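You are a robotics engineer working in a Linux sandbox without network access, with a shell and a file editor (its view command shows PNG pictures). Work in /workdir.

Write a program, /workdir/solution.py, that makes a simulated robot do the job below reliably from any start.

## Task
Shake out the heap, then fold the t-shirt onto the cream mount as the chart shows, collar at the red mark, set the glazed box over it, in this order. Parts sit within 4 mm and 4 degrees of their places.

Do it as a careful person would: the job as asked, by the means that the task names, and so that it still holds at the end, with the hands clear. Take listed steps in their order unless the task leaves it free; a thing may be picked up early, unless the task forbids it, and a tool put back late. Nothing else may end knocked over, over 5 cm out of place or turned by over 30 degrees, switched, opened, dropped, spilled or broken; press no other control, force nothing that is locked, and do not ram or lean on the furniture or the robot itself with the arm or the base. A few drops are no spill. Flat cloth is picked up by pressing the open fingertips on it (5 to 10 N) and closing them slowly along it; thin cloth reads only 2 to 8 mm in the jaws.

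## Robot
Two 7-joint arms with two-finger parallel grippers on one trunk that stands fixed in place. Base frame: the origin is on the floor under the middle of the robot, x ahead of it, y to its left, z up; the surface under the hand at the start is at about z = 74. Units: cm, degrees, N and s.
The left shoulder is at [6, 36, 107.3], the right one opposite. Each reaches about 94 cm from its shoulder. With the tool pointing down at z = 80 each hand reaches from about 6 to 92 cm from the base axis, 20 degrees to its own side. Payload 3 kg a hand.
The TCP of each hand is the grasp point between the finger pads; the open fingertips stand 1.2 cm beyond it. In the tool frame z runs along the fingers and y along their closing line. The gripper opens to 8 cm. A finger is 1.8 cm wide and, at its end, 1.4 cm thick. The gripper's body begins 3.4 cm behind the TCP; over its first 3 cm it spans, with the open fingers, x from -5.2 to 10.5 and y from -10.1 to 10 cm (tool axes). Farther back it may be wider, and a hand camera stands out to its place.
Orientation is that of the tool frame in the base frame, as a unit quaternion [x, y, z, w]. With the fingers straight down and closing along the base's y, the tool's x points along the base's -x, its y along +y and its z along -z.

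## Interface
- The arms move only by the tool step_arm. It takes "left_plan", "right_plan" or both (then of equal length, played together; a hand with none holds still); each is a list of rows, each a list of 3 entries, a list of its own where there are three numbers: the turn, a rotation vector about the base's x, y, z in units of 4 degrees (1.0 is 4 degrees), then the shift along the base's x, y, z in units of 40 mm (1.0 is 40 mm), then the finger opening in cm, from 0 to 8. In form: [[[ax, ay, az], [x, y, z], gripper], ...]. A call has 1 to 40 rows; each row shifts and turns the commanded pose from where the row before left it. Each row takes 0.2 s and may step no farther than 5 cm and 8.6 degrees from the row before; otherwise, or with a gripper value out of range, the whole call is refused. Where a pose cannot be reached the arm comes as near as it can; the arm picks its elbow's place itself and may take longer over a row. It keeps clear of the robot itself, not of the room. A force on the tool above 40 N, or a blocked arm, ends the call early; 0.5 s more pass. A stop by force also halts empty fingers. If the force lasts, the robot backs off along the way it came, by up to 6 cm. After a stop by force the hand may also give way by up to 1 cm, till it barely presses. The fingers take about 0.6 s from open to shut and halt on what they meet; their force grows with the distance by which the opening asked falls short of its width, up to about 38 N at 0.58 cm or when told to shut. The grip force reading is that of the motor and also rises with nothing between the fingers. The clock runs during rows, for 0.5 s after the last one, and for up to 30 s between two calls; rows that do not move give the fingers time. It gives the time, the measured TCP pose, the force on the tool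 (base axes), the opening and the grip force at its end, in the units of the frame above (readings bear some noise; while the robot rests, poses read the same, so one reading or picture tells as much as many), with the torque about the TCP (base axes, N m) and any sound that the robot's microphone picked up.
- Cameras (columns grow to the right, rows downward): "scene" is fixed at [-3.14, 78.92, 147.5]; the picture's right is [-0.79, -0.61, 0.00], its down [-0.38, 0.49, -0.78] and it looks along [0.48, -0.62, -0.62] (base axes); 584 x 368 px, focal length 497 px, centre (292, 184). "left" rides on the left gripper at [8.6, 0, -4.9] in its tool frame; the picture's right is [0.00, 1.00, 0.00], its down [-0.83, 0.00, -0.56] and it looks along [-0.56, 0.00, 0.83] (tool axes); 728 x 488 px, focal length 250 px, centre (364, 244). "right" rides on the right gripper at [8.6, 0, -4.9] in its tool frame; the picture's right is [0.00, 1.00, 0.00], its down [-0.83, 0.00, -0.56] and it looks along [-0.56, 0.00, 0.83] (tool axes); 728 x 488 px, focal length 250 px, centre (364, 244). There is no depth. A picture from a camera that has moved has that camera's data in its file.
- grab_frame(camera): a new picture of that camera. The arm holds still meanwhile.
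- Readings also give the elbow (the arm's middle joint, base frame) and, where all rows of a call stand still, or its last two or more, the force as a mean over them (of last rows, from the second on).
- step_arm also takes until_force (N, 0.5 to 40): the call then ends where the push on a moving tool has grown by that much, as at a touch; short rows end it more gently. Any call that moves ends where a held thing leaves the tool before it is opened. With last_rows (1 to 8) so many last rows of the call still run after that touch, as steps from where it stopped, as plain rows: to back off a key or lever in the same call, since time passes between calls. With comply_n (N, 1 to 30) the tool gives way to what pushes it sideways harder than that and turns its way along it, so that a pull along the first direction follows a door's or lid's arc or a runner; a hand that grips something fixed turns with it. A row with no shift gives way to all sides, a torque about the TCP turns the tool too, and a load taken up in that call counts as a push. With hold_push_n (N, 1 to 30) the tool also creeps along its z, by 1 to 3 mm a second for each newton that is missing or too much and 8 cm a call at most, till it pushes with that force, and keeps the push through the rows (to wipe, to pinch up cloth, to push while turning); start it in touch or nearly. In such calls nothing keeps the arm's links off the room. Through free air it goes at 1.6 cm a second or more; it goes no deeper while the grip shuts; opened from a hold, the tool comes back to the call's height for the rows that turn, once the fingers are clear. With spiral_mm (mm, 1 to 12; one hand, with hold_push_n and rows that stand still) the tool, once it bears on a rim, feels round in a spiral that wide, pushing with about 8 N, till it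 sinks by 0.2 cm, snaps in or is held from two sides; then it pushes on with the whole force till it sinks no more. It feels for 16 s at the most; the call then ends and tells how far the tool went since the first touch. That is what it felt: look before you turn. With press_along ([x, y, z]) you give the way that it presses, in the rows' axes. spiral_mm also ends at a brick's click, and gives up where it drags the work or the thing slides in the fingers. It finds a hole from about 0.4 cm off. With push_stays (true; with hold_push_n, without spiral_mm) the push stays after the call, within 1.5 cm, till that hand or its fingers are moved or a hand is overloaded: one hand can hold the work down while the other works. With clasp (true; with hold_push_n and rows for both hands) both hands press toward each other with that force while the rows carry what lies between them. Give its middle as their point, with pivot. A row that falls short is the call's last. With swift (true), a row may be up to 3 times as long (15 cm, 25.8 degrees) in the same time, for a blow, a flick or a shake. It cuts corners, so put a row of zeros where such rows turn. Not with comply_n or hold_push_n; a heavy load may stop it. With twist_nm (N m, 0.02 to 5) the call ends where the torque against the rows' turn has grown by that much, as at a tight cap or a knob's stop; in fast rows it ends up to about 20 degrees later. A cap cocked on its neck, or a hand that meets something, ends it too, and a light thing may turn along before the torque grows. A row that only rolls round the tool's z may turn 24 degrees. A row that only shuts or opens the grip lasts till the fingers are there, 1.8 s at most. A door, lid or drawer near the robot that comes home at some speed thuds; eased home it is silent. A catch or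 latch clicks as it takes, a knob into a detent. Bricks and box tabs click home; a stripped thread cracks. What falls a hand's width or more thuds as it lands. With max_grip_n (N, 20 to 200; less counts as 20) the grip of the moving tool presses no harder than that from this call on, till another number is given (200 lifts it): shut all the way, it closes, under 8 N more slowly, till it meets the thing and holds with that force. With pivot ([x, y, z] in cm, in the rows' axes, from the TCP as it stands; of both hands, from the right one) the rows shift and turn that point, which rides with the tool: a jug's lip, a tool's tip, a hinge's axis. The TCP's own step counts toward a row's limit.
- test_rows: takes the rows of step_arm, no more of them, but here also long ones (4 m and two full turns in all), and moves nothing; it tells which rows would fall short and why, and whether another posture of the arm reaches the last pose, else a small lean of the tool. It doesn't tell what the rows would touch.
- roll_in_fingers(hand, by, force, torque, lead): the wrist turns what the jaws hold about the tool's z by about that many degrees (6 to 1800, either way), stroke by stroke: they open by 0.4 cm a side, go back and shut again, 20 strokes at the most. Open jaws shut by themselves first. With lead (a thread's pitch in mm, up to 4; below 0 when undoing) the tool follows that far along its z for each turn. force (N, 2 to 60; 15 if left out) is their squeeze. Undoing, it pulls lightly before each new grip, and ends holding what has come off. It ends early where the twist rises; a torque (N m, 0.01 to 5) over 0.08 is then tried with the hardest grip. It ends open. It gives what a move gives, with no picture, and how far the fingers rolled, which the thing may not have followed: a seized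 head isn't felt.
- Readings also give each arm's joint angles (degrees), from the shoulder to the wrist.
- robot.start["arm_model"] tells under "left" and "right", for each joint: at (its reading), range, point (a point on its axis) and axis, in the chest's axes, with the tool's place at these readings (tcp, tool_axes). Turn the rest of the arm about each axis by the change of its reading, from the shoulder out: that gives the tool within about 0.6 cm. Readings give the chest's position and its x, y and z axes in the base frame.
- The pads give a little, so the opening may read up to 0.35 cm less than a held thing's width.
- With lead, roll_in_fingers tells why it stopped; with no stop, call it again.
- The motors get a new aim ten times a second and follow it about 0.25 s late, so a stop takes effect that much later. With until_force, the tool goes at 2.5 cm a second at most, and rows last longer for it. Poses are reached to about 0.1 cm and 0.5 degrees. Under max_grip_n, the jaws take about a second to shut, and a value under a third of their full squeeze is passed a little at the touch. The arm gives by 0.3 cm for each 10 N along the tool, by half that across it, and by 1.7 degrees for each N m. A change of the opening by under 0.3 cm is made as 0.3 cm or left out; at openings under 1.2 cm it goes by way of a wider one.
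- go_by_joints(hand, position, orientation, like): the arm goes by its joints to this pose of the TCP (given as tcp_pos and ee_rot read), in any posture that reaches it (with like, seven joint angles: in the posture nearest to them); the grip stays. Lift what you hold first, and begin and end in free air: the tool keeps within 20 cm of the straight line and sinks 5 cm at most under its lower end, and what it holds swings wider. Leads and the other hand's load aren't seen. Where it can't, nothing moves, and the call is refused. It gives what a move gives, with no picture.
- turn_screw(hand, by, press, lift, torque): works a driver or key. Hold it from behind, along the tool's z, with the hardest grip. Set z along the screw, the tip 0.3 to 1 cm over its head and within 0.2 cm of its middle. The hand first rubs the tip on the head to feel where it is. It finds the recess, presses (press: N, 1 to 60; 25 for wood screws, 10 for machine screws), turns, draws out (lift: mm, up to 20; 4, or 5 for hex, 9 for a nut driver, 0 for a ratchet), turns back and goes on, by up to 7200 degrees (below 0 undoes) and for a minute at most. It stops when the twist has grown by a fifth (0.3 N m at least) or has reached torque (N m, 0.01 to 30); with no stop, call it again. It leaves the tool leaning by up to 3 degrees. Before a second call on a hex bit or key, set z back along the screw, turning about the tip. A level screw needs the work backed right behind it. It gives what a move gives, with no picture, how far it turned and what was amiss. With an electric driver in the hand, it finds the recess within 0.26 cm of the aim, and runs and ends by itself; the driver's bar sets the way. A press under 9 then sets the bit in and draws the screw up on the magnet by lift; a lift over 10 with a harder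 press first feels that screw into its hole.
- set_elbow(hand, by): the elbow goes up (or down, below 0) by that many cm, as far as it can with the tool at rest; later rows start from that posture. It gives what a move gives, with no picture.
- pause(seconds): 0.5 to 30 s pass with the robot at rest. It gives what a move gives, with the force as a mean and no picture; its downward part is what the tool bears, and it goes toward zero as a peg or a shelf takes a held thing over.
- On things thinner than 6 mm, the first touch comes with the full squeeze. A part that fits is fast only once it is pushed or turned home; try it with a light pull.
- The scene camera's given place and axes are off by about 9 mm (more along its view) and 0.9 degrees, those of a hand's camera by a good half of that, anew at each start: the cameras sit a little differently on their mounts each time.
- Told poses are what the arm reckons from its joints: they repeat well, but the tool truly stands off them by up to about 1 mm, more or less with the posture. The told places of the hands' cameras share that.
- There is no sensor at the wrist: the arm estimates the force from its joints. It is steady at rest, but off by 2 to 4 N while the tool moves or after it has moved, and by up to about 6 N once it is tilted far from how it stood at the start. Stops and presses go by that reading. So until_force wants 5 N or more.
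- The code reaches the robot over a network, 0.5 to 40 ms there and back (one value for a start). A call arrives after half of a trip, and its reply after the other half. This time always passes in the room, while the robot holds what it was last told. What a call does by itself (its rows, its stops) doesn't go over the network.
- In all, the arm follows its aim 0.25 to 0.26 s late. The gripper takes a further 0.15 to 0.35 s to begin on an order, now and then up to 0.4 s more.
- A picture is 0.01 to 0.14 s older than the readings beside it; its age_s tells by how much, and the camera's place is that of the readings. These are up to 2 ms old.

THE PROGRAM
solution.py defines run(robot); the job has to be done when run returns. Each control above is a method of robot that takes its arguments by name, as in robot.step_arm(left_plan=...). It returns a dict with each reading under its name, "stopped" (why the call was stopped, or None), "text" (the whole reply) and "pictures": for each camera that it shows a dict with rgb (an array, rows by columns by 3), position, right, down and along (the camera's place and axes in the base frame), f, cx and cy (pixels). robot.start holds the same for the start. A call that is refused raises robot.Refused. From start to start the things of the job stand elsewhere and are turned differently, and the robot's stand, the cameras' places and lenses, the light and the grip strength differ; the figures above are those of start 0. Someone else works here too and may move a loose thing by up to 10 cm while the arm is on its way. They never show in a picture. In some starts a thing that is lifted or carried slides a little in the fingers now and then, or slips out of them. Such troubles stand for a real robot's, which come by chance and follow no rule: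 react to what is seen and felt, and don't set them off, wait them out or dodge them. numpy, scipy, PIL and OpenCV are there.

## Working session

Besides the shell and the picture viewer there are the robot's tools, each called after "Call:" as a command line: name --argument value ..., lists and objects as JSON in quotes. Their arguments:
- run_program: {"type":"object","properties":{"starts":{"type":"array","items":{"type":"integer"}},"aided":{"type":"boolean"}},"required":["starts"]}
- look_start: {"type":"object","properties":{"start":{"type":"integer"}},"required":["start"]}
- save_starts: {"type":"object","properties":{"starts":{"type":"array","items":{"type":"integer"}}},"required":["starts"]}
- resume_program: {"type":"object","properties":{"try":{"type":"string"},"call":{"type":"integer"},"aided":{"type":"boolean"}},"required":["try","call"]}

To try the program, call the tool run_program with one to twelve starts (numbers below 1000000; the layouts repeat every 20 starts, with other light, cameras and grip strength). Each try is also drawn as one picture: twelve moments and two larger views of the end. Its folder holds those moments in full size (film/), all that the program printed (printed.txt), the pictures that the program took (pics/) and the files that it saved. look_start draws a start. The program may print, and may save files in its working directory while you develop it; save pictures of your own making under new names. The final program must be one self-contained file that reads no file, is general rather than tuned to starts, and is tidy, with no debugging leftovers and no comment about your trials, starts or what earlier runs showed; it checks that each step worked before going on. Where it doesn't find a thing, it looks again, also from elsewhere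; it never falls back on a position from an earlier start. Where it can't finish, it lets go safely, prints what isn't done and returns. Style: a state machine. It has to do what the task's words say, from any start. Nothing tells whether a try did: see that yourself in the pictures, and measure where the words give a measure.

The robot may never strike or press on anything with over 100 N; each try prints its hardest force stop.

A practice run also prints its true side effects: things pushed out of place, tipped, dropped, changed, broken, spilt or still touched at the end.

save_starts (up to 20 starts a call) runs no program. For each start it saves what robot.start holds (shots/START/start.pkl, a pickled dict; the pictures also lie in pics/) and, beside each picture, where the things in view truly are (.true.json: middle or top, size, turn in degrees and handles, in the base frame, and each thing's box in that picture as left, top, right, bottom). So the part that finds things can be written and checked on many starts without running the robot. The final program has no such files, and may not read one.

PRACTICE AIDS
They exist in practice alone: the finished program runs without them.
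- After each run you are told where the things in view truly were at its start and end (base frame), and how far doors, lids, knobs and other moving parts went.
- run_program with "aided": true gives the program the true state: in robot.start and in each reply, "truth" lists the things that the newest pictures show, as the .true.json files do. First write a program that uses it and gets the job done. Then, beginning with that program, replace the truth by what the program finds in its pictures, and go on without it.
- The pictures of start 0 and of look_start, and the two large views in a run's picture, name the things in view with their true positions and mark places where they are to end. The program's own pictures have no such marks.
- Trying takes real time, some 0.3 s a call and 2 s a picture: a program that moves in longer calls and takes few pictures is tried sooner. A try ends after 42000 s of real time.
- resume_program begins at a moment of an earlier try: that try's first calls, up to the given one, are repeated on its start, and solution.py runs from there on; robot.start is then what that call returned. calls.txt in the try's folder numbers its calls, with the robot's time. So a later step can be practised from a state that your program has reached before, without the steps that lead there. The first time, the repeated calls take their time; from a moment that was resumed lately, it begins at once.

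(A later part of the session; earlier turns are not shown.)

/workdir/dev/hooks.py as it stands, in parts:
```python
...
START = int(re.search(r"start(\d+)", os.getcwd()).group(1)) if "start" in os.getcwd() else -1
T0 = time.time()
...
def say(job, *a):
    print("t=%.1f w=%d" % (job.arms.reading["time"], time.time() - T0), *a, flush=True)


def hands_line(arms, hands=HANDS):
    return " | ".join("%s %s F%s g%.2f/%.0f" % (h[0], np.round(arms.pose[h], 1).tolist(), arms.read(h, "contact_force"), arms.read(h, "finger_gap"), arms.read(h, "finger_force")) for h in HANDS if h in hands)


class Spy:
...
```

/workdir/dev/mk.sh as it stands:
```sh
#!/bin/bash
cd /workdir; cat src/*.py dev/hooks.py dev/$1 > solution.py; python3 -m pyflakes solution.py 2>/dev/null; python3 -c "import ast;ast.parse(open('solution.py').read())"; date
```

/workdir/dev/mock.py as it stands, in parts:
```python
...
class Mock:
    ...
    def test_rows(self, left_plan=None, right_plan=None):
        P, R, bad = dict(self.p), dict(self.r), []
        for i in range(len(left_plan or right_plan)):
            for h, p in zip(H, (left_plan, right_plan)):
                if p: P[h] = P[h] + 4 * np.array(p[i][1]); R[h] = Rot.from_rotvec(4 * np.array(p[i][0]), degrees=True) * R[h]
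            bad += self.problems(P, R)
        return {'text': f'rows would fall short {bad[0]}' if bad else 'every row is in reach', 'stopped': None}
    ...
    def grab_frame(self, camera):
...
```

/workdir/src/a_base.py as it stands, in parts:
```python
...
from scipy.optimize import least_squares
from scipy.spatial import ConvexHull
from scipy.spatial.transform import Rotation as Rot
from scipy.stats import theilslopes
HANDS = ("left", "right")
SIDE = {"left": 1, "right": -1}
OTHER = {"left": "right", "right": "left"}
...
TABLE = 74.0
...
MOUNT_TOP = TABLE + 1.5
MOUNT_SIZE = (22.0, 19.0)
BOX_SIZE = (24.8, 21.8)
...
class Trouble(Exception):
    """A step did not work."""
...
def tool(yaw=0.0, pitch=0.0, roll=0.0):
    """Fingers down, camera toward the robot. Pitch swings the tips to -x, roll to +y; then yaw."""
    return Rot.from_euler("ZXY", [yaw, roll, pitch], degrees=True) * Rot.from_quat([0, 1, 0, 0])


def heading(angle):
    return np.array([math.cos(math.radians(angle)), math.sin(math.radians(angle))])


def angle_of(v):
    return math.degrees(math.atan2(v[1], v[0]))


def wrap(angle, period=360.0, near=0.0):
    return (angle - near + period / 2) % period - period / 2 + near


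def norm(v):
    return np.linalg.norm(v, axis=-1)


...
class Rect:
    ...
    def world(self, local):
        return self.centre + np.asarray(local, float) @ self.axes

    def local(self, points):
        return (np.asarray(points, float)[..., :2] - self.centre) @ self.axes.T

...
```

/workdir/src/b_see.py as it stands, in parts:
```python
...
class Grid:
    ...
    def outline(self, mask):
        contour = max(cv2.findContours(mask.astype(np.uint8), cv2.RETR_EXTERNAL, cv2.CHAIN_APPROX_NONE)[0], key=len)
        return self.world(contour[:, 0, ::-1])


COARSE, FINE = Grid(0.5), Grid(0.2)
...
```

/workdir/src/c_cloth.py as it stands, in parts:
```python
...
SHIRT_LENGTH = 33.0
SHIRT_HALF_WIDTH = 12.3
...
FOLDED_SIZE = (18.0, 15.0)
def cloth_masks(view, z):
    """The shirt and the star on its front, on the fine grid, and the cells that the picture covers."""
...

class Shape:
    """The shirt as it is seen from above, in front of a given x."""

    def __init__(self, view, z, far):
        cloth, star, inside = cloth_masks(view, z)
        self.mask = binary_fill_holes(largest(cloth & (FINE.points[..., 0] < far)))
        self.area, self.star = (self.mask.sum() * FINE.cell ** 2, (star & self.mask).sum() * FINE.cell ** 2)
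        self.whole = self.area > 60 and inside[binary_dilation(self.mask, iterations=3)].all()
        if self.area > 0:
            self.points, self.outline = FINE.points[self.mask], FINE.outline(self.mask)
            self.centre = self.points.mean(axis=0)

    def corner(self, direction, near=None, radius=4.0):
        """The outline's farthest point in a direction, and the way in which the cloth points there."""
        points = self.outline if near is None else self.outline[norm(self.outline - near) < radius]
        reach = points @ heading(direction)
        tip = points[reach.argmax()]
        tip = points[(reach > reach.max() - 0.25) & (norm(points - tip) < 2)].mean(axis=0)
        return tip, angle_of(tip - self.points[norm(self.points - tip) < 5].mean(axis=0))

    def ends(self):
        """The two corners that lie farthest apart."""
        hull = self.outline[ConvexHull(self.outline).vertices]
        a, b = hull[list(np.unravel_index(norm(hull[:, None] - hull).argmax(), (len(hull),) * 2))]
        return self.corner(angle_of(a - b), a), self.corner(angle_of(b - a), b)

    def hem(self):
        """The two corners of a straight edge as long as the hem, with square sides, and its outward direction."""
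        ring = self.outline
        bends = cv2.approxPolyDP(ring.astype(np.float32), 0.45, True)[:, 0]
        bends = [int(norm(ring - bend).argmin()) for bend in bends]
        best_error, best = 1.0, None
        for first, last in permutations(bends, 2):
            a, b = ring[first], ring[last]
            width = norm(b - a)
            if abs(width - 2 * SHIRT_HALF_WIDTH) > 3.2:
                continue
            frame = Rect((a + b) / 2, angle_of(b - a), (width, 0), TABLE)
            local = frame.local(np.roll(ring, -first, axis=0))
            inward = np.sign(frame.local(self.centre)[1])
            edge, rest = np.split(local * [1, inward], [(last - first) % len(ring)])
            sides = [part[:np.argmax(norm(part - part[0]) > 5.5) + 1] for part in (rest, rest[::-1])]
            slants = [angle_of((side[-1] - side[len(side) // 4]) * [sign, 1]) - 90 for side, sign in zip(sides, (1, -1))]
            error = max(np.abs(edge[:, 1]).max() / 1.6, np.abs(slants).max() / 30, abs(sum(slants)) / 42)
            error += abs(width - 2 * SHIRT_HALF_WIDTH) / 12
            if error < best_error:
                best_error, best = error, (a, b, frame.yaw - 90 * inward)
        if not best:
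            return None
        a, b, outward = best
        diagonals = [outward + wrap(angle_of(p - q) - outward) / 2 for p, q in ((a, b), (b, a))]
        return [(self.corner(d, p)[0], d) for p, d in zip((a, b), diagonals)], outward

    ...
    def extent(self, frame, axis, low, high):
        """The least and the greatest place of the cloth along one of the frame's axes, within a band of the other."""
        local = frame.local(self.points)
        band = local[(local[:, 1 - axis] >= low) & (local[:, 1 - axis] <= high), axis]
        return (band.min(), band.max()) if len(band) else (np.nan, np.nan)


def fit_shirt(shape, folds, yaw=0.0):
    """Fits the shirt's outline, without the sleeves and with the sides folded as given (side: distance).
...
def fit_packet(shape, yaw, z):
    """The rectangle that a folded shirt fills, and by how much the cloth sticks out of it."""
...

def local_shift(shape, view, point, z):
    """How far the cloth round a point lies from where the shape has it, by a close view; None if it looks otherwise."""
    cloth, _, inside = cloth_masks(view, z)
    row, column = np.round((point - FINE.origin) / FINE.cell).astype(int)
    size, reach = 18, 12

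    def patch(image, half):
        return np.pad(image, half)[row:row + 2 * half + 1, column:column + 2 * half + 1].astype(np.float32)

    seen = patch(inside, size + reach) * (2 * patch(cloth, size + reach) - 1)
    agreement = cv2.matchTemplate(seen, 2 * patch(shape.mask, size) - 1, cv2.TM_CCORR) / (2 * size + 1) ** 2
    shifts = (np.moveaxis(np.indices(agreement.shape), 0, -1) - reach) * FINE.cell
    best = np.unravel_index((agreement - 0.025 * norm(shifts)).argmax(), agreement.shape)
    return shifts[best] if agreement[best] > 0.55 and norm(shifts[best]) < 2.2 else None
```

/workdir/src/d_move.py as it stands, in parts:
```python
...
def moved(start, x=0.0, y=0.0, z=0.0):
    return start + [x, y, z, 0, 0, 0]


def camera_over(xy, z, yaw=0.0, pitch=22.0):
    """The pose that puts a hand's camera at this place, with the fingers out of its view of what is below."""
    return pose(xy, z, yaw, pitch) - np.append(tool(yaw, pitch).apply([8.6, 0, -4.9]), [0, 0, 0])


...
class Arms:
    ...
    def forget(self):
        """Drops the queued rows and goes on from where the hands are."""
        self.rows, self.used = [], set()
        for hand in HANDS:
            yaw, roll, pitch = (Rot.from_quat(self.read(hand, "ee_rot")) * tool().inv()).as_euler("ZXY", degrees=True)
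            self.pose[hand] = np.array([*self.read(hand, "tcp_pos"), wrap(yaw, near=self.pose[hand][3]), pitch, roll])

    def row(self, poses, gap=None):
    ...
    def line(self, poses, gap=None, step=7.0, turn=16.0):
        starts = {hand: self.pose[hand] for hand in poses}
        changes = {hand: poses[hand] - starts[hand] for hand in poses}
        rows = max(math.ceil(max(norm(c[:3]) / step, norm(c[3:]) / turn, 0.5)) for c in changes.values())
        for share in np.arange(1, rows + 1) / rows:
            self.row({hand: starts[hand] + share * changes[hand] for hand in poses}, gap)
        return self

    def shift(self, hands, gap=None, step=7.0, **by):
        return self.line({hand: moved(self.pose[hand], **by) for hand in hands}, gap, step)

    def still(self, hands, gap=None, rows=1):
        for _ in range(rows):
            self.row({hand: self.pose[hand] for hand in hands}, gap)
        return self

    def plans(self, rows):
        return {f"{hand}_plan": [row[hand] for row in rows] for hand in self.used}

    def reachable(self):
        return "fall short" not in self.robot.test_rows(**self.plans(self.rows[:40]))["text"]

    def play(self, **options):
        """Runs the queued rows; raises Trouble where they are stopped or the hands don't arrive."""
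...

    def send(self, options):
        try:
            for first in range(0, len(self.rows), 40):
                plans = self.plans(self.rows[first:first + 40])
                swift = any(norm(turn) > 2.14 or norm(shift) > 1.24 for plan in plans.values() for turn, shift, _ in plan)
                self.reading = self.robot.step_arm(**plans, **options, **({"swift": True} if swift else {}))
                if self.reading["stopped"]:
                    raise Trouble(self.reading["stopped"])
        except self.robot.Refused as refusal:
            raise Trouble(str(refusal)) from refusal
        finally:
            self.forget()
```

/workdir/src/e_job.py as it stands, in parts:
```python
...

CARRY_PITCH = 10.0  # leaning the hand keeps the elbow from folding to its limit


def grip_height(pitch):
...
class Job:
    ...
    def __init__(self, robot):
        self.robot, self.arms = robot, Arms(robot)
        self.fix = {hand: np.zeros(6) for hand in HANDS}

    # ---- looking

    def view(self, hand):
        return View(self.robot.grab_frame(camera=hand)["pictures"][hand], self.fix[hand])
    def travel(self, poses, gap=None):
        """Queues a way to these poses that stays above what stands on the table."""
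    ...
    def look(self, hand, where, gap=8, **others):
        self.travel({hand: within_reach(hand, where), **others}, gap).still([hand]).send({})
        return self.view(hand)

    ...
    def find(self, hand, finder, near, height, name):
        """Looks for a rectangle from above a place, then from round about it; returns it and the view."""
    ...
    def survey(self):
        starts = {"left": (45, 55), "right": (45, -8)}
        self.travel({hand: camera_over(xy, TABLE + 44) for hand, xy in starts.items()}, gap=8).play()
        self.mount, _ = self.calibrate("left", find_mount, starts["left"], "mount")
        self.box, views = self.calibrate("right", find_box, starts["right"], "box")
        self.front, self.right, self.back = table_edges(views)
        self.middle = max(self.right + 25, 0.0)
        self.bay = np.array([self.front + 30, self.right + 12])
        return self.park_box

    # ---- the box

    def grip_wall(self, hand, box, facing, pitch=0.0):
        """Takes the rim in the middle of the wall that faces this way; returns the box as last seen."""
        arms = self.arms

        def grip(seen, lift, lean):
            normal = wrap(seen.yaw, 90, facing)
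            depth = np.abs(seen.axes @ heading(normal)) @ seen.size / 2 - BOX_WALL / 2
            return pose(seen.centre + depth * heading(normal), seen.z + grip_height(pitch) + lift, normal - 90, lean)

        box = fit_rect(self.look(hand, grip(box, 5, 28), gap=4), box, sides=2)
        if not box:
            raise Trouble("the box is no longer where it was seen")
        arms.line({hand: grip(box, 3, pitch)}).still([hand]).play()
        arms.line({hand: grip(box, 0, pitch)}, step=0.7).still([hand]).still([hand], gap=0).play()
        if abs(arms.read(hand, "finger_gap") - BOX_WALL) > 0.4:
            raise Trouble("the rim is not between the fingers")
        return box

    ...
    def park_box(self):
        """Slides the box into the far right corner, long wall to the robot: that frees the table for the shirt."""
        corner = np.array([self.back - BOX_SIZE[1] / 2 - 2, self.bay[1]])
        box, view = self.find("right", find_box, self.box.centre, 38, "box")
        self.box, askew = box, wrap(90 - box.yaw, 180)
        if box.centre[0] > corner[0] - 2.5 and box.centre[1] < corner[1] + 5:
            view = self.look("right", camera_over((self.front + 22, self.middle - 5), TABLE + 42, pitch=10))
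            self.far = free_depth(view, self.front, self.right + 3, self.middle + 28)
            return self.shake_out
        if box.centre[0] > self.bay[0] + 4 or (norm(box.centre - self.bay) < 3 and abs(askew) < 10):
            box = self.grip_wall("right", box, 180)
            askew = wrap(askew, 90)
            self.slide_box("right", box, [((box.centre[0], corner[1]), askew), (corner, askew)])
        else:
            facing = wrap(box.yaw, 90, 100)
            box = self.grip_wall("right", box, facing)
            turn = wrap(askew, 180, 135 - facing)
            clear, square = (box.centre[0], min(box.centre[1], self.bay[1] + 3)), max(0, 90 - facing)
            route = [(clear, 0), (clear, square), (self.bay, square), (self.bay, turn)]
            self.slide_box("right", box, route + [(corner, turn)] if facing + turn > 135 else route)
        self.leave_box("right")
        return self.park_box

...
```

```bash
cd /workdir; python3 - <<'E'
s=open('src/e_job.py').read()
i=s.index('    # ---- the box')
open('src/e_job.py','w').write(s[:i].rstrip('\n')+'\n')
open('src/g_box.py','w').write('\n'+s[i:])
E
cat >> src/d_move.py <<'E'


@dataclass
class Bite:
    """A pinch of cloth: one finger presses on the spot, and the other comes to it from the outward direction."""
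    spot: np.ndarray
    outward: float
    yaw: float  # of the two ways round for the hand, the one nearer to this is taken
    lean: float = 0.0
    opening: float = 4.0
    layers: int = 2
    floor: float = TABLE

    def pose(self, lift=0.0):
        """The open hand just above the cloth, rolled so that the outer finger reaches the lowest layer."""
        yaw = wrap(self.outward - 90, 180, self.yaw)
        roll = -0.7 * self.layers * (heading(self.outward) @ heading(yaw + 90))
        xy = self.spot + self.opening / 2 * heading(self.outward)
        return pose(xy, self.floor + 1.7 + 0.15 * self.layers + lift, yaw, self.lean, roll)
E
cat > src/f_shirt.py <<'E'

    # ---- handling cloth

    def rest(self, hand):
        return {hand: pose((self.front + 22, self.middle + 44 * SIDE[hand]), TABLE + 30, 0)}

    def see_shirt(self, height=0.4):
        """The shirt's outline from above where it was left, else from other places along the table."""
        for y in (self.shirt_y, self.middle + 30, self.middle, self.mount.centre[1]):
            hand = "left" if y > self.middle + 12 else "right"
            view = self.look(hand, camera_over((self.front + 15, y), TABLE + 38), **self.rest(OTHER[hand]))
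            shape = Shape(view, TABLE + height, self.far + 2)
            if shape.whole:
                self.shirt_y = y
                return shape
        raise Trouble("the shirt is not to be seen")

    def overreach(self, where):
        """By how much a hand in this pose would reach into the chart or the parked box."""
        x, y, z = (where[:3] + tool(*where[3:]).apply(GRIPPER_CORNERS)).T
        limit = self.far + 0.36 * (z - TABLE)
        limit = np.where(z < self.box.z + 0.8, np.minimum(limit, self.box.centre[0] - BOX_SIZE[1] / 2), limit)
        return np.where(y < self.mount.centre[1] - 4, x + 0.7 - limit, -np.inf).max()

    def approach(self, bites):
        """Queues the way to above the bites; two hands come in from their own sides."""
        hovers = {hand: bite.pose(lift=8) for hand, bite in bites.items()}
        opening = max(bite.opening for bite in bites.values())
        if len(bites) == 2:
            self.travel({hand: moved(p, y=10 * SIDE[hand], z=4) for hand, p in hovers.items()}, opening)
        else:
            (hand, hover), = hovers.items()
            self.travel({hand: moved(hover, z=4), **self.rest(OTHER[hand])}, opening)
        return self.arms.line(hovers)

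    def choose(self, options, then=None):
        """The first set of bites that the hands can reach, together with the move that is to follow."""
        for bites in options:
            if all(self.overreach(bite.pose(lift=-0.6)) < 0 for bite in bites.values()):
                self.approach(bites).line({hand: bite.pose(lift=-0.6) for hand, bite in bites.items()})
                if then:
                    then(list(bites))
                if self.arms.reachable():
                    return bites
        raise Trouble("the hands can't get at the cloth")

    def pinch(self, bites, shape=None):
        """Presses the fingers on the cloth and shuts them; with a shape, first checks that it still lies so."""
        arms, hands = self.arms, list(bites)
        self.approach(bites)
        if shape:
            arms.still(hands).play()
            if not all(shape.matches(self.view(hand), bite.spot) for hand, bite in bites.items()):
                raise Trouble("the shirt is no longer where it was seen")
        arms.line({hand: bite.pose(lift=1.5) for hand, bite in bites.items()}, step=3.5)
        arms.line({hand: bite.pose() for hand, bite in bites.items()}).play()
        starts, opening = dict(arms.pose), arms.gap[hands[0]]
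        arms.still(hands, rows=3)
        for share in np.linspace(0.2, 1, 5):
            way = -self.SLIDE * share * opening / 2
            arms.row({hand: moved(starts[hand], *(way * heading(bites[hand].outward))) for hand in hands}, opening * (1 - share))
        arms.still(hands).play(hold_push_n=7)
        self.check_hold(hands)

    def check_hold(self, hands):
        if any(self.arms.read(hand, "finger_gap") < 0.08 for hand in hands):
            raise Trouble("the cloth is not between the fingers")

    def let_go(self, hands, wipe=(0, 0)):
        """Opens the fingers a little, wipes the pinched edge flat, and takes the hands up and apart."""
        arms = self.arms
        self.check_hold(hands)
        arms.still(hands, gap=2.6).shift(hands, step=1.2, x=wipe[0], y=wipe[1])
        arms.shift(hands, step=2, z=4).shift(hands, z=7)
        if len(hands) == 2:
            arms.line({hand: moved(arms.pose[hand], y=12 * SIDE[hand]) for hand in hands})
        arms.play()

    def shake(self, hands):
        self.arms.still(hands)
        for way in (5, -10, 10, -5):
            self.arms.row({hand: moved(self.arms.pose[hand], z=way) for hand in hands})
        self.arms.still(hands).play()
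        self.check_hold(hands)

    def loose_bites(self, hand, tip, pointing):
        """Ways to pinch up a tip of the cloth, with what each costs in turning away from the best one."""
        spot = tip - 3.5 * heading(pointing)
        spot[0] = np.clip(spot[0], self.front + 2, self.far - 5.5)
        on_mount = (np.abs(self.mount.local(spot)) < np.array(MOUNT_SIZE) / 2 + 4).all()
        for yaw in (0, 45, 90, 135):
            outward = wrap(90 - yaw * SIDE[hand], 180, pointing)
            bite = Bite(spot, outward, -yaw * SIDE[hand], opening=4.5, floor=MOUNT_TOP if on_mount else TABLE)
            yield abs(outward - pointing) + 0.4 * yaw, bite

    def pair_at(self, x, z, span, yaw=0.0, pitch=0.0, roll=0.0):
        """Both hands side by side over the middle of the work place."""
        return {hand: pose((x, self.middle + side * span / 2), z, -side * yaw, pitch, side * roll) for hand, side in SIDE.items()}

    def lift_pair(self):
        """Raises the pinched cloth off the table; returns the distance between the hands."""
        self.arms.line({hand: moved(p, x=0.2 * (self.front + 16 - p[0]), z=7) for hand, p in self.arms.pose.items()}, step=3.5)
        return norm((self.arms.pose["left"] - self.arms.pose["right"])[:2])

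    # ---- spreading the shirt

    def sort_out(self):
        """Looks at the shirt and picks the move that brings it nearer to lying flat and face down."""
        self.shape = shape = self.see_shirt(0.6 if self.lifts else 1.5)
        self.folds = {}
        if self.tail is None:
            return self.shake_out
        if self.hem_tries and self.lies_flat(shape):
            return self.fold_sides
        self.hem = shape.hem()
        if self.hem and self.hem_tries < 2:
            return self.lay_by_hem
        tip, _ = shape.corner(self.tail)
        return self.spread if self.spreads < 3 and norm(shape.outline - tip).max() > 29 else self.shake_out

    def lies_flat(self, shape):
        frame, short, misfit = fit_shirt(shape, {})
        sleeves = shape.extent(frame, 1, 15, 34)
        return (max(misfit) < 1.0 and abs(short) < 3.5 and abs(frame.yaw) < 12 and shape.star < 2
                and min(-sleeves[0], sleeves[1]) > SHIRT_HALF_WIDTH + 2.5)

    def shake_out(self):
        """Lifts the shirt by a tip, shakes it and trails it along the table, so that its lowest corner comes out."""
        arms, shape = self.arms, self.shape
        ways = (90, 135, 180, 225, 270) if self.tail is None else [self.tail]
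        tip, pointing = max((shape.corner(way) for way in ways), key=lambda corner: norm(corner[0] - shape.centre))
        hand = "left" if tip[1] > self.middle else "right"
        options = sorted(self.loose_bites(hand, tip, pointing), key=lambda option: option[0])
        self.pinch(self.choose({hand: bite} for _, bite in options))
        side, x = SIDE[hand], self.front + 17
        self.lifts, self.spreads, self.hem_tries, self.tail = self.lifts + 1, 0, 0, 90 * side
        arms.line({hand: moved(arms.pose[hand], x=0.3 * (x - arms.pose[hand][0]), z=12)}, step=4)
        arms.line({hand: pose((x, self.middle + 22 * side), TABLE + 45, -60 * side, 15)})
        self.shake([hand])
        self.shirt_y = self.middle
        arms.shift([hand], z=-4).line({hand: pose((x, self.middle - 18 * side), TABLE + 2.5, -90 * side)}, step=5.5).play()
        self.let_go([hand])
        return self.sort_out

    def spread(self):
        """Hangs the shirt from its last lowest corner and the one farthest from that; in the end these are the sleeves."""
        arms, shape = self.arms, self.shape
        tip = shape.corner(self.tail)
        other = shape.outline[norm(shape.outline - tip[0]).argmax()]
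        right, left = sorted([tip, shape.corner(angle_of(other - tip[0]), other)], key=lambda corner: corner[0][1])
        options = sorted(product(self.loose_bites("left", *left), self.loose_bites("right", *right)), key=lambda o: o[0][0] + o[1][0])
        self.spreads += 1
        self.pinch(self.choose({"left": a, "right": b} for (_, a), (_, b) in options))
        span = max(self.lift_pair() + 1.0, 23.5)
        self.lifts, self.hem_tries = self.lifts + 1, 0
        arms.line(self.pair_at(self.front + 16, TABLE + 37, span, pitch=10))
        self.shake(HANDS)
        if self.AWAY:
            self.tail = 180
            arms.line(self.pair_at(self.front + 2, TABLE + 28, span, pitch=25)).still(HANDS)
            arms.line(self.pair_at(self.far - 6, TABLE + 2.5, span, pitch=5), step=4.5).play()
        else:
            self.tail = 0
            arms.line(self.pair_at(self.far - 4, TABLE + 29, span)).still(HANDS)
            arms.line(self.pair_at(self.front + 5, TABLE + 2.5, span, pitch=15), step=4.5).play()
        self.let_go(HANDS)
        return self.sort_out

    def hem_bites(self):
        """Ways to take the hem's two corners; the later ones turn the hands farther from the chart."""
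        corners, outward = self.hem
        corners = sorted((tip for tip, _ in corners), key=lambda tip: -tip[1])
        for splay, depth in product((self.SPLAY, 40, 65, 90), (2.5, 4)):
            bites = {}
            for hand, tip, other in zip(HANDS, corners, corners[::-1]):
                along = wrap(angle_of(tip - other), near=outward)
                spot = tip - np.interp(splay, [0, 90], [depth, depth - 1]) * heading(outward) - np.interp(splay, [0, 90], [1.5, 2.5]) * heading(along)
                spot[0] = max(spot[0], self.front + 1)
                bites[hand] = Bite(spot, outward + np.sign(along - outward) * splay, -SIDE[hand] * (90 if splay < 50 else 30), opening=3.6)
            yield bites

    def lay_by_hem(self):
        """Hangs the shirt from its hem, shakes it and lays it toward the robot."""
        arms, far = self.arms, self.far - 1.5
        self.hem_tries += 1
        self.pinch(self.choose(self.hem_bites()))
        span, near = self.lift_pair() + 0.7, np.clip(far - 33, self.front + 1.5, self.front + 4.5)
        self.lifts, self.tail = self.lifts + 1, 0
        yaw = 90 + self.SPLAY
        arms.line(self.pair_at(far - 4, TABLE + 41, span, yaw))
        self.shake(HANDS)
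        arms.line(self.pair_at(far, TABLE + 34, span, yaw), step=4).still(HANDS)
        arms.line(self.pair_at(near + 10, TABLE + 10.5, span, yaw), step=4.5).play()
        if any(star_area(self.view(hand), self.far) > 2.5 for hand in HANDS):
            return self.flip_hem
        arms.line(self.pair_at(near, TABLE + 1.9, span, yaw), step=3.5).play()
        self.let_go(HANDS, wipe=(-self.WIPE, 0))
        return self.sort_out

    def flip_hem(self):
        """The shirt came down face up: carries one corner of the hem over the other, so that the hands swap corners."""
        arms = self.arms
        width = norm((arms.pose["left"] - arms.pose["right"])[:2])
        pivot = np.array([self.front + 7, self.middle + 9])

        def round_pivot(angle, slack=0.0):
            y, z = (width - slack) * heading(angle)
            return {"left": pose(pivot + (4 * (1 - angle / 180), y), TABLE + 2.2 + z, -90, np.interp(angle, [90, 180], [0, 25]))}

        arms.line({"right": pose(pivot, TABLE + 1.9, 90), **round_pivot(30, 0.5)}, step=4.5).play()
        arms.still(["right"], gap=2.6).line({"right": moved(arms.pose["right"], y=-3, z=5)}, step=3)
        arms.line({"right": moved(arms.pose["right"], x=6, y=-16, z=7)}).line(self.rest("right"), step=10)
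        for angle in range(45, 181, 15):
            arms.row(round_pivot(angle, np.interp(angle, [45, 90, 150, 180], [1, 4, 1, -4])))
        arms.play()
        carried = arms.pose["left"][:2]
        self.let_go(["left"])
        self.shape = shape = self.see_shirt(0.6)
        corners = [shape.corner(135, pivot, 9), shape.corner(235, carried, 6)]
        if abs(norm(corners[0][0] - corners[1][0]) - 2 * SHIRT_HALF_WIDTH + 1) > 4.5:
            raise Trouble("the hem did not turn over")
        self.hem, self.hem_tries = (corners, angle_of(corners[0][0] - corners[1][0]) + 90), 0
        return self.lay_by_hem

    # ---- folding

    def fold_over(self, hands, crease, inward, landing):
        """Queues arcs that carry the pinched cloth over a crease to its mirror image, ending at the landing height."""
        starts = {hand: self.arms.pose[hand] for hand in hands}
        radii = {hand: (crease - start[:2]) @ heading(inward) for hand, start in starts.items()}
        rows = max(8, math.ceil(1.1 * max(radii.values())))
        for share in np.arange(1, rows + 1) / rows:
            cos, sin = heading(180 * share)
            self.arms.row({hand: moved(starts[hand], *(radius * (1 - cos) * heading(inward)),
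                                       0.8 * radius * sin + (landing - starts[hand][2]) * min(1, 3 * share))
                           for hand, radius in radii.items()})
        return self.arms

    def fold_sides(self):
        """Folds one side in with its sleeve: one hand takes it at the hem, the other at the sleeve's tip."""
        shape = self.see_shirt()
        frame, short, misfit = fit_shirt(shape, self.folds)
        self.note("sides", shape, frame, short, misfit)
        if max(misfit[:2]) > 2.5:
            raise Trouble("the shirt does not lie as it should")
        if len(self.folds) == 2:
            self.shape, self.frame = shape, frame
            return self.fold_hem
        side = -1 if self.folds else 1
        outward, half = frame.yaw + 90 * side, FOLDED_SIZE[1] / 2
        v = max(short + 1.6, self.front + 1.4 - frame.world((0, side * 10))[0])
        edge = side * shape.extent(frame, 1, v - 0.5, v + 2.5)[side > 0]
        corner = frame.world((v, side * (edge - 2.3)))
        sleeve = frame.local(shape.corner(outward + 10 * side)[0])
        sleeve = frame.world((min(sleeve[0], 26), sleeve[1] - side * 3))
        own = "left" if side > 0 else "right"

        def fold(hands):
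            return self.fold_over(hands, frame.world((0, side * half)), outward + 180, TABLE + 2.1 + 0.3 * len(self.folds))

        options = ({far: Bite(sleeve, outward, 0, lean, 3.6), OTHER[far]: Bite(corner, outward, 0, -lean, 3.6)}
                   for lean, far in product((0, 8, 15), (own, OTHER[own])))
        self.pinch(self.choose(options, fold), shape)
        fold(HANDS).play()
        self.let_go(HANDS, wipe=-self.WIPE * heading(outward))
        self.folds[side] = half
        return self.fold_sides

    def fold_hem(self):
        """Folds the hem up to the collar, after drawing the shirt far enough from the chart for the hands to fit."""
        arms, shape, frame = self.arms, self.shape, self.frame
        low, high = shape.extent(frame, 1, 2, 6)
        inward, landing = frame.yaw, TABLE + 3.1
        crease = SHIRT_LENGTH - FOLDED_SIZE[0] + 0.4

        def bites(gap, lean):
            for hand, side in SIDE.items():
                across = (low + high) / 2 + side * gap / 2
                v = max(shape.extent(frame, 0, across - 1, across + 1)[0] + 2.6, self.front + 1 - frame.world((0, across))[0])
                yield hand, Bite(frame.world((v, across)), inward + 180, -90 * side, -lean, layers=4)

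        def fold(hands):
            ends = [pose(frame.world((2 * crease + self.WIPE - frame.local(arms.pose[h])[0], 0)), landing, *arms.pose[h][3:]) for h in hands]
            back = max(1.0, *(self.overreach(end) + 0.5 for end in ends))
            arms.shift(hands, z=1).shift(hands, step=2, x=-back * heading(inward)[0], y=-back * heading(inward)[1])
            return self.fold_over(hands, frame.world((crease - back, 0)), inward, landing)

        gap = np.clip(high - low - 3, 11, 12.5)
        self.pinch(self.choose((dict(bites(gap + wider, lean)) for wider, lean in ((0, 8), (0, 14), (1, 10))), fold), shape)
        fold(HANDS).play()
        self.let_go(HANDS, wipe=self.WIPE * heading(inward))
        return self.turn_over

    def turn_over(self):
        """Lifts the folded shirt by its fold, turns it round and lays it face up on the mount."""
        arms, depth = self.arms, 3.2
        shape = self.see_shirt(0.9)
        packet, excess = fit_packet(shape, self.frame.yaw, TABLE)
        self.note("packet", shape, packet, excess)
        if np.abs(np.subtract(packet.size, FOLDED_SIZE)).max() > 6:
            raise Trouble("the shirt is not folded neatly")
        reach = packet.size[0] / 2 - depth
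        bite = Bite(packet.world((-reach, 0)), packet.yaw + 180, -90, opening=5.2, layers=8)
        self.pinch(self.choose([{"left": bite}]), shape)
        mount, hang = replace(self.mount, yaw=wrap(self.mount.yaw, 180)), packet.size[0] - depth + 1.2
        start = arms.pose["left"]
        for angle in range(10, 91, 10):
            cos, sin = heading(angle)
            arms.row({"left": moved(start, *(0.6 * hang * (1 - cos) * heading(packet.yaw)), (hang + 3) * sin)})
        arms.line({"left": pose(mount.centre + (2, -20), MOUNT_TOP + hang + 5, 0)}, step=5, turn=10)
        arms.line({"left": pose(mount.world((hang - reach + 2, 0)), MOUNT_TOP + hang + 3, mount.yaw + 90)}, step=4, turn=10)
        arms.still(["left"], rows=2).play()
        self.shirt_y = mount.centre[1]
        self.note("hanging")
        for share in np.linspace(0, 1, 13):
            z = MOUNT_TOP + 2.6 + (hang - 1.5) * (1 - share ** 1.3)
            arms.row({"left": pose(mount.world(((hang + 2) * (1 - share) - reach, 0)), z, mount.yaw + 90)})
        arms.play()
        self.let_go(["left"], wipe=-self.WIPE * heading(mount.yaw))
        return self.centre_shirt

    def centre_shirt(self):
        """Checks the folded shirt on the mount, and slides it under the fingertips till it lies square in the middle."""
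        arms = self.arms
        self.mount, view = self.find("left", find_mount, self.mount.centre, 31, "mount")
        mount = replace(self.mount, yaw=wrap(self.mount.yaw, 180))
        shape = Shape(view, MOUNT_TOP + 0.7, mount.centre[0] + 15)
        packet, excess = fit_packet(shape, mount.yaw, MOUNT_TOP)
        self.note("on mount", shape, packet, excess, mount.local(packet.centre))
        if norm(packet.centre - mount.centre) < 0.3 and abs(packet.yaw - mount.yaw) < 2.5 or self.nudges >= 2:
            return self.fetch_box
        self.nudges += 1
        self.travel({"left": pose(packet.centre, MOUNT_TOP + 3.6, packet.yaw)}, gap=8).play()
        arms.still(["left"], rows=5).line({"left": pose(mount.centre, arms.pose["left"][2], mount.yaw)}, step=0.3, turn=1.5)
        arms.still(["left"]).play(hold_push_n=5)
        arms.shift(["left"], step=2, z=4).play()
        return self.centre_shirt
E
python3 - <<'E'
import re
p='/workdir/src/e_job.py'; s=open(p).read()
s=s.replace('''CARRY_PITCH = 10.0  # leaning the hand keeps the elbow from folding to its limit
''','''CARRY_PITCH = 10.0  # leaning the hand keeps the elbow from folding to its limit
GRIPPER_CORNERS = [(x, side * y, -3.4) for x, y in ((-5.2, 10), (3.5, 10), (10.5, 5)) for side in (1, -1)]
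''')
s=s.replace('''        self.fix = {hand: np.zeros(6) for hand in HANDS}
''','''        self.fix = {hand: np.zeros(6) for hand in HANDS}
        self.tail = None  # the direction in which the shirt's lowest corner came to lie
        self.lifts = self.spreads = self.hem_tries = self.nudges = 0
''')
s=s.replace('''        self.bay = np.array([self.front + 30, self.right + 12])
''','''        self.bay = np.array([self.front + 30, self.right + 12])
        self.shirt_y = self.mount.centre[1] - 33
''')
open(p,'w').write(s)
p='/workdir/src/g_box.py'; s=open(p).read()
s=s.replace("            return self.shake_out\n","            return self.sort_out\n")
open(p,'w').write(s)
p='/workdir/src/d_move.py'; s=open(p).read()
s=s.replace('''        return "fall short" not in self.robot.test_rows(**self.plans(self.rows[:40]))["text"]
''','''        """Whether the queued rows could be run; they are dropped."""
        plans, self.gap = self.plans(self.rows[:40]), dict(self.sent_gap)
        self.forget()
        return "fall short" not in self.robot.test_rows(**plans)["text"]
''')
s=s.replace('''for hand in HANDS}
        self.forget()

    def read''','''for hand in HANDS}
        self.sent_gap, self.sent_yaw = dict(self.gap), {hand: 0.0 for hand in HANDS}
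        self.forget()

    def read''')
s=s.replace("wrap(yaw, near=self.pose[hand][3])","wrap(yaw, near=-60 * SIDE[hand])")
s=s.replace("self.sent_gap, self.sent_yaw = dict(self.gap), {hand: 0.0 for hand in HANDS}","self.sent_gap = dict(self.gap)")
s=s.replace('''    def send(self, options):
        try:
''','''    def send(self, options):
        self.sent_gap = dict(self.gap)
        try:
''')
open(p,'w').write(s)
p='/workdir/src/c_cloth.py'; s=open(p).read()
s=s[:s.index('\n\ndef local_shift')]
s=s.replace('''class Shape:''','''def star_area(view, far):
    return (cloth_masks(view, TABLE + 1)[1] & (FINE.points[..., 0] < far)).sum() * FINE.cell ** 2


class Shape:''')
s=s.replace('''        cloth, star, inside = cloth_masks(view, z)
        self.mask =''','''        cloth, star, inside = cloth_masks(view, z)
        self.z, self.mask = z,''')
s=s.replace('''        reach = points @ heading(direction)
''','''        if not len(points):
            raise Trouble("a corner of the shirt is not where it was laid")
        reach = points @ heading(direction)
''')
s=s.replace(s[s.index('    def ends(self):'):s.index('    def hem(self):')],'''    def matches(self, view, point):
        """Whether a close view shows the cloth round a point as this shape has it."""
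        cloth, _, inside = cloth_masks(view, self.z)
        near = inside & (norm(FINE.points - point) < 5)
        return (cloth == self.mask)[near].mean() > 0.8

''')
open(p,'w').write(s)
p='/workdir/src/a_base.py'; s=open(p).read()
s=s.replace("from scipy.spatial import ConvexHull\n","")
open(p,'w').write(s)
E
grep -n "Yaw\|yaw" src/e_job.py | head -20
```

```text
60:        views = [first] + [self.look(hand, camera_over(rect.centre + offset, rect.z + height, -SIDE[hand] * yaw))
61:                           for yaw, height, offset in ((170, 31, (2, -6)), (85, 25, (5, 0)), (0, 31, (-3, 7)))]
63:        found = all(rects) and fit_camera(views, [replace(r, yaw=wrap(r.yaw, 180, rect.yaw)) for r in rects])
```

```bash
cd /workdir; cat > src/h_run.py <<'E'

    # ---- when a step has failed

    def release_all(self):
        """Puts down what the hands hold, over the table, and takes them up and apart."""
        arms = self.arms
        arms.forget()
        holding = [hand for hand in HANDS if arms.gap[hand] == 0 and arms.read(hand, "finger_gap") > 0.08]
        if holding and not self.box_in_hand:
            drop = min(arms.pose[hand][2] for hand in holding) - MOUNT_TOP - 2.5
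            if drop > 3:
                shift = self.front + 12 - np.mean([arms.pose[hand][0] for hand in holding])
                arms.shift([hand for hand in HANDS if arms.gap[hand] == 0], step=4.5, x=shift, z=-drop).send({})
        arms.still(HANDS, gap=3.5)
        arms.line({hand: moved(p, z=max(0.0, TABLE + 14 - p[2])) for hand, p in arms.pose.items()}, step=3)
        arms.line({hand: moved(p, y=SIDE[hand] * np.clip(self.middle * SIDE[hand] + 20 - p[1] * SIDE[hand], 0, 25))
                   for hand, p in arms.pose.items()}).send({})

    def recover(self, state):
        """The state from which to go on after this one has failed."""
        self.release_all()
        if state in (self.shake_out, self.spread, self.lay_by_hem, self.flip_hem):
            self.spreads += 1
            return self.sort_out
        if state == self.fold_hem:
            return self.fold_sides
        return state
E
sed -i 's/        self.lifts = self.spreads = self.hem_tries = self.nudges = 0/&\n        self.middle, self.box_in_hand = 0.0, False/' src/e_job.py
cat > dev/exp_c.py <<'E'


class Dev(Job):
    SLIDE = 0.5 if START % 3 == 2 else 1.0
    AWAY = START % 2 == 0
    SPLAY = 25 if START % 4 == 1 else 0
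    WIPE = 2.5

    def note(self, what, shape=None, *a):
        f = lambda v: "(%.1f %.1f y%.1f s%.1fx%.1f)" % (*v.centre, v.yaw, *v.size) if isinstance(v, Rect) else str(np.round(v, 1).tolist())
        if shape is None:
            self.robot.grab_frame(camera="scene"); self.view("left")
            return
        say(self, " ", what, "#%d A%.0f star%.0f" % (self.robot.calls, shape.area, shape.star), *map(f, a))

    def lies_flat(self, shape):
        frame, short, misfit = fit_shirt(shape, {})
        self.note("flat?", shape, frame, short, misfit, shape.extent(frame, 1, 15, 34))
        return super().lies_flat(shape)

    def check_hold(self, hands):
        for h in hands: self.view(h)
        if self.arms.pose[hands[0]][2] > 100: self.robot.grab_frame(camera="scene")
        super().check_hold(hands)


def run(robot):
    job = Dev(Spy(robot))
    state, troubles, trace = job.survey, 0, []
    while state:
        name = state.__name__
        job.robot.log.write("STATE %s\n" % name)
        try:
            state = state()
            if name not in ("sort_out", "park_box", "survey"): say(job, name, "#%d" % job.robot.calls)
        except Trouble as e:
            say(job, "TROUBLE", name, "#%d" % job.robot.calls, str(e)[:110])
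            job.robot.log.write("TROUBLE %s %s\n" % (e, hands_line(job.arms)))
            troubles += 1
            if troubles > 4 or "box" in name and "no longer" not in str(e):
                job.view("left"); job.view("right")
                return
            try:
                state = job.recover(state)
            except Trouble as e:
                say(job, "no recovery", e)
                return
        if job.lifts > 9 or time.time() - T0 > 7500 and state and state.__name__ in ("shake_out", "spread", "lay_by_hem"):
            say(job, "out of time")
            return
E
dev/mk.sh exp_c.py; timeout 500 python3 dev/mock.py 0 1 7 2>&1 | cut -c1-200
```

```text
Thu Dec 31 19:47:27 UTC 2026
t=56.7 w=3 shake_out #49
t=74.5 w=4 shake_out #61
t=94.3 w=6 spread #76
t=111.1 w=7 shake_out #88
t=128.9 w=8 shake_out #100
t=148.7 w=10 spread #115
t=164.9 w=11 shake_out #127
t=183.9 w=12 spread #142
t=200.7 w=14 shake_out #154
t=220.5 w=15 spread #169
t=220.5 w=15 out of time
== mock 0 sim 220 s, awake 86 s, real 16 s, calls 159 [70.57, -18.95, 77.61] 0.0 [44.  58.5 75. ]
t=58.1 w=3 shake_out #49
t=75.9 w=4 shake_out #61
t=93.7 w=6 shake_out #73
t=111.5 w=7 shake_out #85
t=129.3 w=8 shake_out #97
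t=149.1 w=10 spread #112
t=165.7 w=11 shake_out #124
t=181.9 w=12 shake_out #136
t=198.1 w=13 shake_out #148
t=216.9 w=15 spread #163
t=216.9 w=15 out of time
== mock 1 sim 217 s, awake 87 s, real 15 s, calls 153 [70.59, -19.0, 77.61] 0.0 [44.  58.5 75. ]
t=56.5 w=3 shake_out #49
t=73.5 w=4 shake_out #61
t=89.7 w=6 shake_out #73
t=105.9 w=7 shake_out #85
t=124.5 w=8 spread #100
t=141.3 w=10 shake_out #112
t=159.1 w=11 shake_out #124
t=176.9 w=12 shake_out #136
t=194.7 w=13 shake_out #148
t=212.5 w=15 shake_out #160
t=212.5 w=15 out of time
== mock 7 sim 212 s, awake 87 s, real 15 s, calls 150 [70.56, -19.0, 77.61] -179.9 [44.  58.5 75. ]
```

```bash
cd /workdir; python3 dev/m.py mock_start0 6 0.36 15:; grep -E "STATE|frame" runs/mock_start0/log.txt | sed -n 20,50p | cut -c1-260
```

```text
/workdir/runs/mock_start0 61
39 frame left [{'centre': [44.0, 58.5, 75.0], 'yaw': -90}, {'centre': [70.57, -18.95, 77.61], 'yaw': np.float64(0.0), 'tilt': 0}, {'centre': [45.0, 25.5, 74.4], 'own_corners': [[45.8, 30.7, 74.1], [38.5, 27.7, 74.1], [38.2, 24.9, 74.1], [52.1, 24.8, 74.1]], 'n
STATE shake_out
43 frame left [{'centre': [44.0, 58.5, 75.0], 'yaw': -90}, {'centre': [70.57, -18.95, 77.61], 'yaw': np.float64(0.0), 'tilt': 0}, {'centre': [44.0, 25.6, 74.6], 'own_corners': [[44.5, 28.6, 74.1], [41.6, 27.0, 74.1], [39.8, 24.9, 74.7], [51.7, 24.6, 74.1]], 'n
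45 frame left [{'centre': [44.0, 58.5, 75.0], 'yaw': -90}, {'centre': [70.57, -18.95, 77.61], 'yaw': np.float64(0.0), 'tilt': 0}, {'centre': [40.6, 21.9, 109.6], 'own_corners': [[40.0, 24.3, 112.2], [41.0, 24.5, 117.8], [40.2, 22.1, 118.5], [40.8, 23.2, 98.5]]
46 frame scene [{'centre': [44.0, 58.5, 75.0], 'yaw': -90}, {'centre': [70.57, -18.95, 77.61], 'yaw': np.float64(0.0), 'tilt': 0}, {'centre': [40.6, 21.9, 109.6], 'own_corners': [[40.0, 24.3, 112.2], [41.0, 24.5, 117.8], [40.2, 22.1, 118.5], [40.8, 23.2, 98.5]
48 frame left [{'centre': [44.0, 58.5, 75.0], 'yaw': -90}, {'centre': [70.57, -18.95, 77.61], 'yaw': np.float64(0.0), 'tilt': 0}, {'centre': [40.4, -10.1, 74.8], 'own_corners': [[42.8, -13.1, 74.1], [42.2, -16.3, 74.9], [40.3, -17.9, 76.0], [43.7, -1.3, 74.1]]
STATE sort_out
51 frame right [{'centre': [44.0, 58.5, 75.0], 'yaw': -90}, {'centre': [70.57, -18.95, 77.61], 'yaw': np.float64(0.0), 'tilt': 0}, {'centre': [40.5, -10.1, 74.5], 'own_corners': [[42.8, -13.3, 74.1], [41.9, -15.5, 74.1], [38.9, -19.1, 74.1], [43.7, -1.8, 74.1]
STATE shake_out
55 frame left [{'centre': [44.0, 58.5, 75.0], 'yaw': -90}, {'centre': [70.57, -18.95, 77.61], 'yaw': np.float64(0.0), 'tilt': 0}, {'centre': [40.4, -9.5, 74.5], 'own_corners': [[42.8, -13.3, 74.1], [40.7, -15.5, 74.1], [40.3, -18.7, 74.1], [44.2, 1.0, 74.1]], 
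57 frame left [{'centre': [44.0, 58.5, 75.0], 'yaw': -90}, {'centre': [70.57, -18.95, 77.61], 'yaw': np.float64(0.0), 'tilt': 0}, {'centre': [40.4, 22.1, 104.6], 'own_corners': [[41.8, 22.0, 85.9], [40.1, 24.0, 92.3], [39.8, 24.2, 95.7], [42.0, 21.8, 114.9]], 
58 frame scene [{'centre': [44.0, 58.5, 75.0], 'yaw': -90}, {'centre': [70.57, -18.95, 77.61], 'yaw': np.float64(0.0), 'tilt': 0}, {'centre': [40.4, 22.1, 104.6], 'own_corners': [[41.8, 22.0, 85.9], [40.1, 24.0, 92.3], [39.8, 24.2, 95.7], [42.0, 21.8, 114.9]],
60 frame left [{'centre': [44.0, 58.5, 75.0], 'yaw': -90}, {'centre': [70.57, -18.95, 77.61], 'yaw': np.float64(0.0), 'tilt': 0}, {'centre': [40.5, -4.6, 74.6], 'own_corners': [[43.2, 14.5, 74.1], [40.5, 7.5, 74.1], [41.2, 1.2, 74.1], [41.2, -17.8, 74.1]], 'ne
STATE sort_out
63 frame right [{'centre': [44.0, 58.5, 75.0], 'yaw': -90}, {'centre': [70.57, -18.95, 77.61], 'yaw': np.float64(0.0), 'tilt': 0}, {'centre': [40.6, -4.5, 74.5], 'own_corners': [[43.2, 14.5, 74.1], [40.0, 7.4, 74.1], [41.2, 1.0, 74.1], [41.1, -17.7, 74.1]], 'n
STATE spread
67 frame left [{'centre': [44.0, 58.5, 75.0], 'yaw': -90}, {'centre': [70.57, -18.95, 77.61], 'yaw': np.float64(0.0), 'tilt': 0}, {'centre': [40.7, -6.3, 74.7], 'own_corners': [[42.9, 12.6, 74.1], [40.8, 0.8, 74.1], [40.4, -5.2, 74.1], [41.1, -16.1, 74.7]], 'n
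68 frame right [{'centre': [44.0, 58.5, 75.0], 'yaw': -90}, {'centre': [70.57, -18.95, 77.61], 'yaw': np.float64(0.0), 'tilt': 0}, {'centre': [40.7, -6.3, 74.7], 'own_corners': [[42.9, 12.6, 74.1], [40.8, 0.8, 74.1], [40.4, -5.2, 74.1], [41.1, -16.1, 74.7]], '
70 frame left [{'centre': [44.0, 58.5, 75.0], 'yaw': -90}, {'centre': [70.57, -18.95, 77.61], 'yaw': np.float64(0.0), 'tilt': 0}, {'centre': [39.4, -3.7, 108.3], 'own_corners': [[39.5, 13.9, 108.0], [40.3, 2.4, 96.6], [39.5, -2.0, 96.7], [39.9, -13.8, 110.4]],
71 frame right [{'centre': [44.0, 58.5, 75.0], 'yaw': -90}, {'centre': [70.57, -18.95, 77.61], 'yaw': np.float64(0.0), 'tilt': 0}, {'centre': [39.4, -3.7, 108.3], 'own_corners': [[39.5, 13.9, 108.0], [40.3, 2.4, 96.6], [39.5, -2.0, 96.7], [39.9, -13.8, 110.4]]
72 frame scene [{'centre': [44.0, 58.5, 75.0], 'yaw': -90}, {'centre': [70.57, -18.95, 77.61], 'yaw': np.float64(0.0), 'tilt': 0}, {'centre': [39.4, -3.7, 108.3], 'own_corners': [[39.5, 13.9, 108.0], [40.3, 2.4, 96.6], [39.5, -2.0, 96.7], [39.9, -13.8, 110.4]]
74 frame left [{'centre': [44.0, 58.5, 75.0], 'yaw': -90}, {'centre': [70.57, -18.95, 77.61], 'yaw': np.float64(0.0), 'tilt': 0}, {'centre': [51.0, -3.7, 75.5], 'own_corners': [[52.3, 13.9, 74.1], [40.4, 2.8, 74.1], [40.9, -2.2, 74.1], [53.2, -13.8, 75.9]], 'n
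75 frame right [{'centre': [44.0, 58.5, 75.0], 'yaw': -90}, {'centre': [70.57, -18.95, 77.61], 'yaw': np.float64(0.0), 'tilt': 0}, {'centre': [51.0, -3.7, 75.5], 'own_corners': [[52.3, 13.9, 74.1], [40.4, 2.8, 74.1], [40.9, -2.2, 74.1], [53.2, -13.8, 75.9]], '
STATE sort_out
78 frame right [{'centre': [44.0, 58.5, 75.0], 'yaw': -90}, {'centre': [70.57, -18.95, 77.61], 'yaw': np.float64(0.0), 'tilt': 0}, {'centre': [51.2, -3.7, 74.4], 'own_corners': [[52.3, 14.1, 74.1], [40.2, 2.9, 74.1], [40.6, -2.4, 74.1], [52.5, -13.4, 74.1]], '
STATE shake_out
82 frame left [{'centre': [44.0, 58.5, 75.0], 'yaw': -90}, {'centre': [70.57, -18.95, 77.61], 'yaw': np.float64(0.0), 'tilt': 0}, {'centre': [50.2, -3.6, 74.5], 'own_corners': [[52.1, 13.6, 74.1], [41.7, 1.5, 74.1], [39.7, -2.4, 74.1], [52.5, -13.2, 74.1]], 'n
84 frame left [{'centre': [44.0, 58.5, 75.0], 'yaw': -90}, {'centre': [70.57, -18.95, 77.61], 'yaw': np.float64(0.0), 'tilt': 0}, {'centre': [40.5, 22.0, 106.0], 'own_corners': [[43.9, 23.3, 100.5], [39.0, 22.6, 116.8], [44.4, 21.5, 113.4], [39.9, 24.0, 96.5]]
85 frame scene [{'centre': [44.0, 58.5, 75.0], 'yaw': -90}, {'centre': [70.57, -18.95, 77.61], 'yaw': np.float64(0.0), 'tilt': 0}, {'centre': [40.5, 22.0, 106.0], 'own_corners': [[43.9, 23.3, 100.5], [39.0, 22.6, 116.8], [44.4, 21.5, 113.4], [39.9, 24.0, 96.5]
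87 frame left [{'centre': [44.0, 58.5, 75.0], 'yaw': -90}, {'centre': [70.57, -18.95, 77.61], 'yaw': np.float64(0.0), 'tilt': 0}, {'centre': [40.1, -6.4, 74.6], 'own_corners': [[41.4, -2.8, 74.1], [39.2, -17.4, 74.2], [40.6, -14.7, 74.1], [40.7, 3.9, 74.1]], '
STATE sort_out
```

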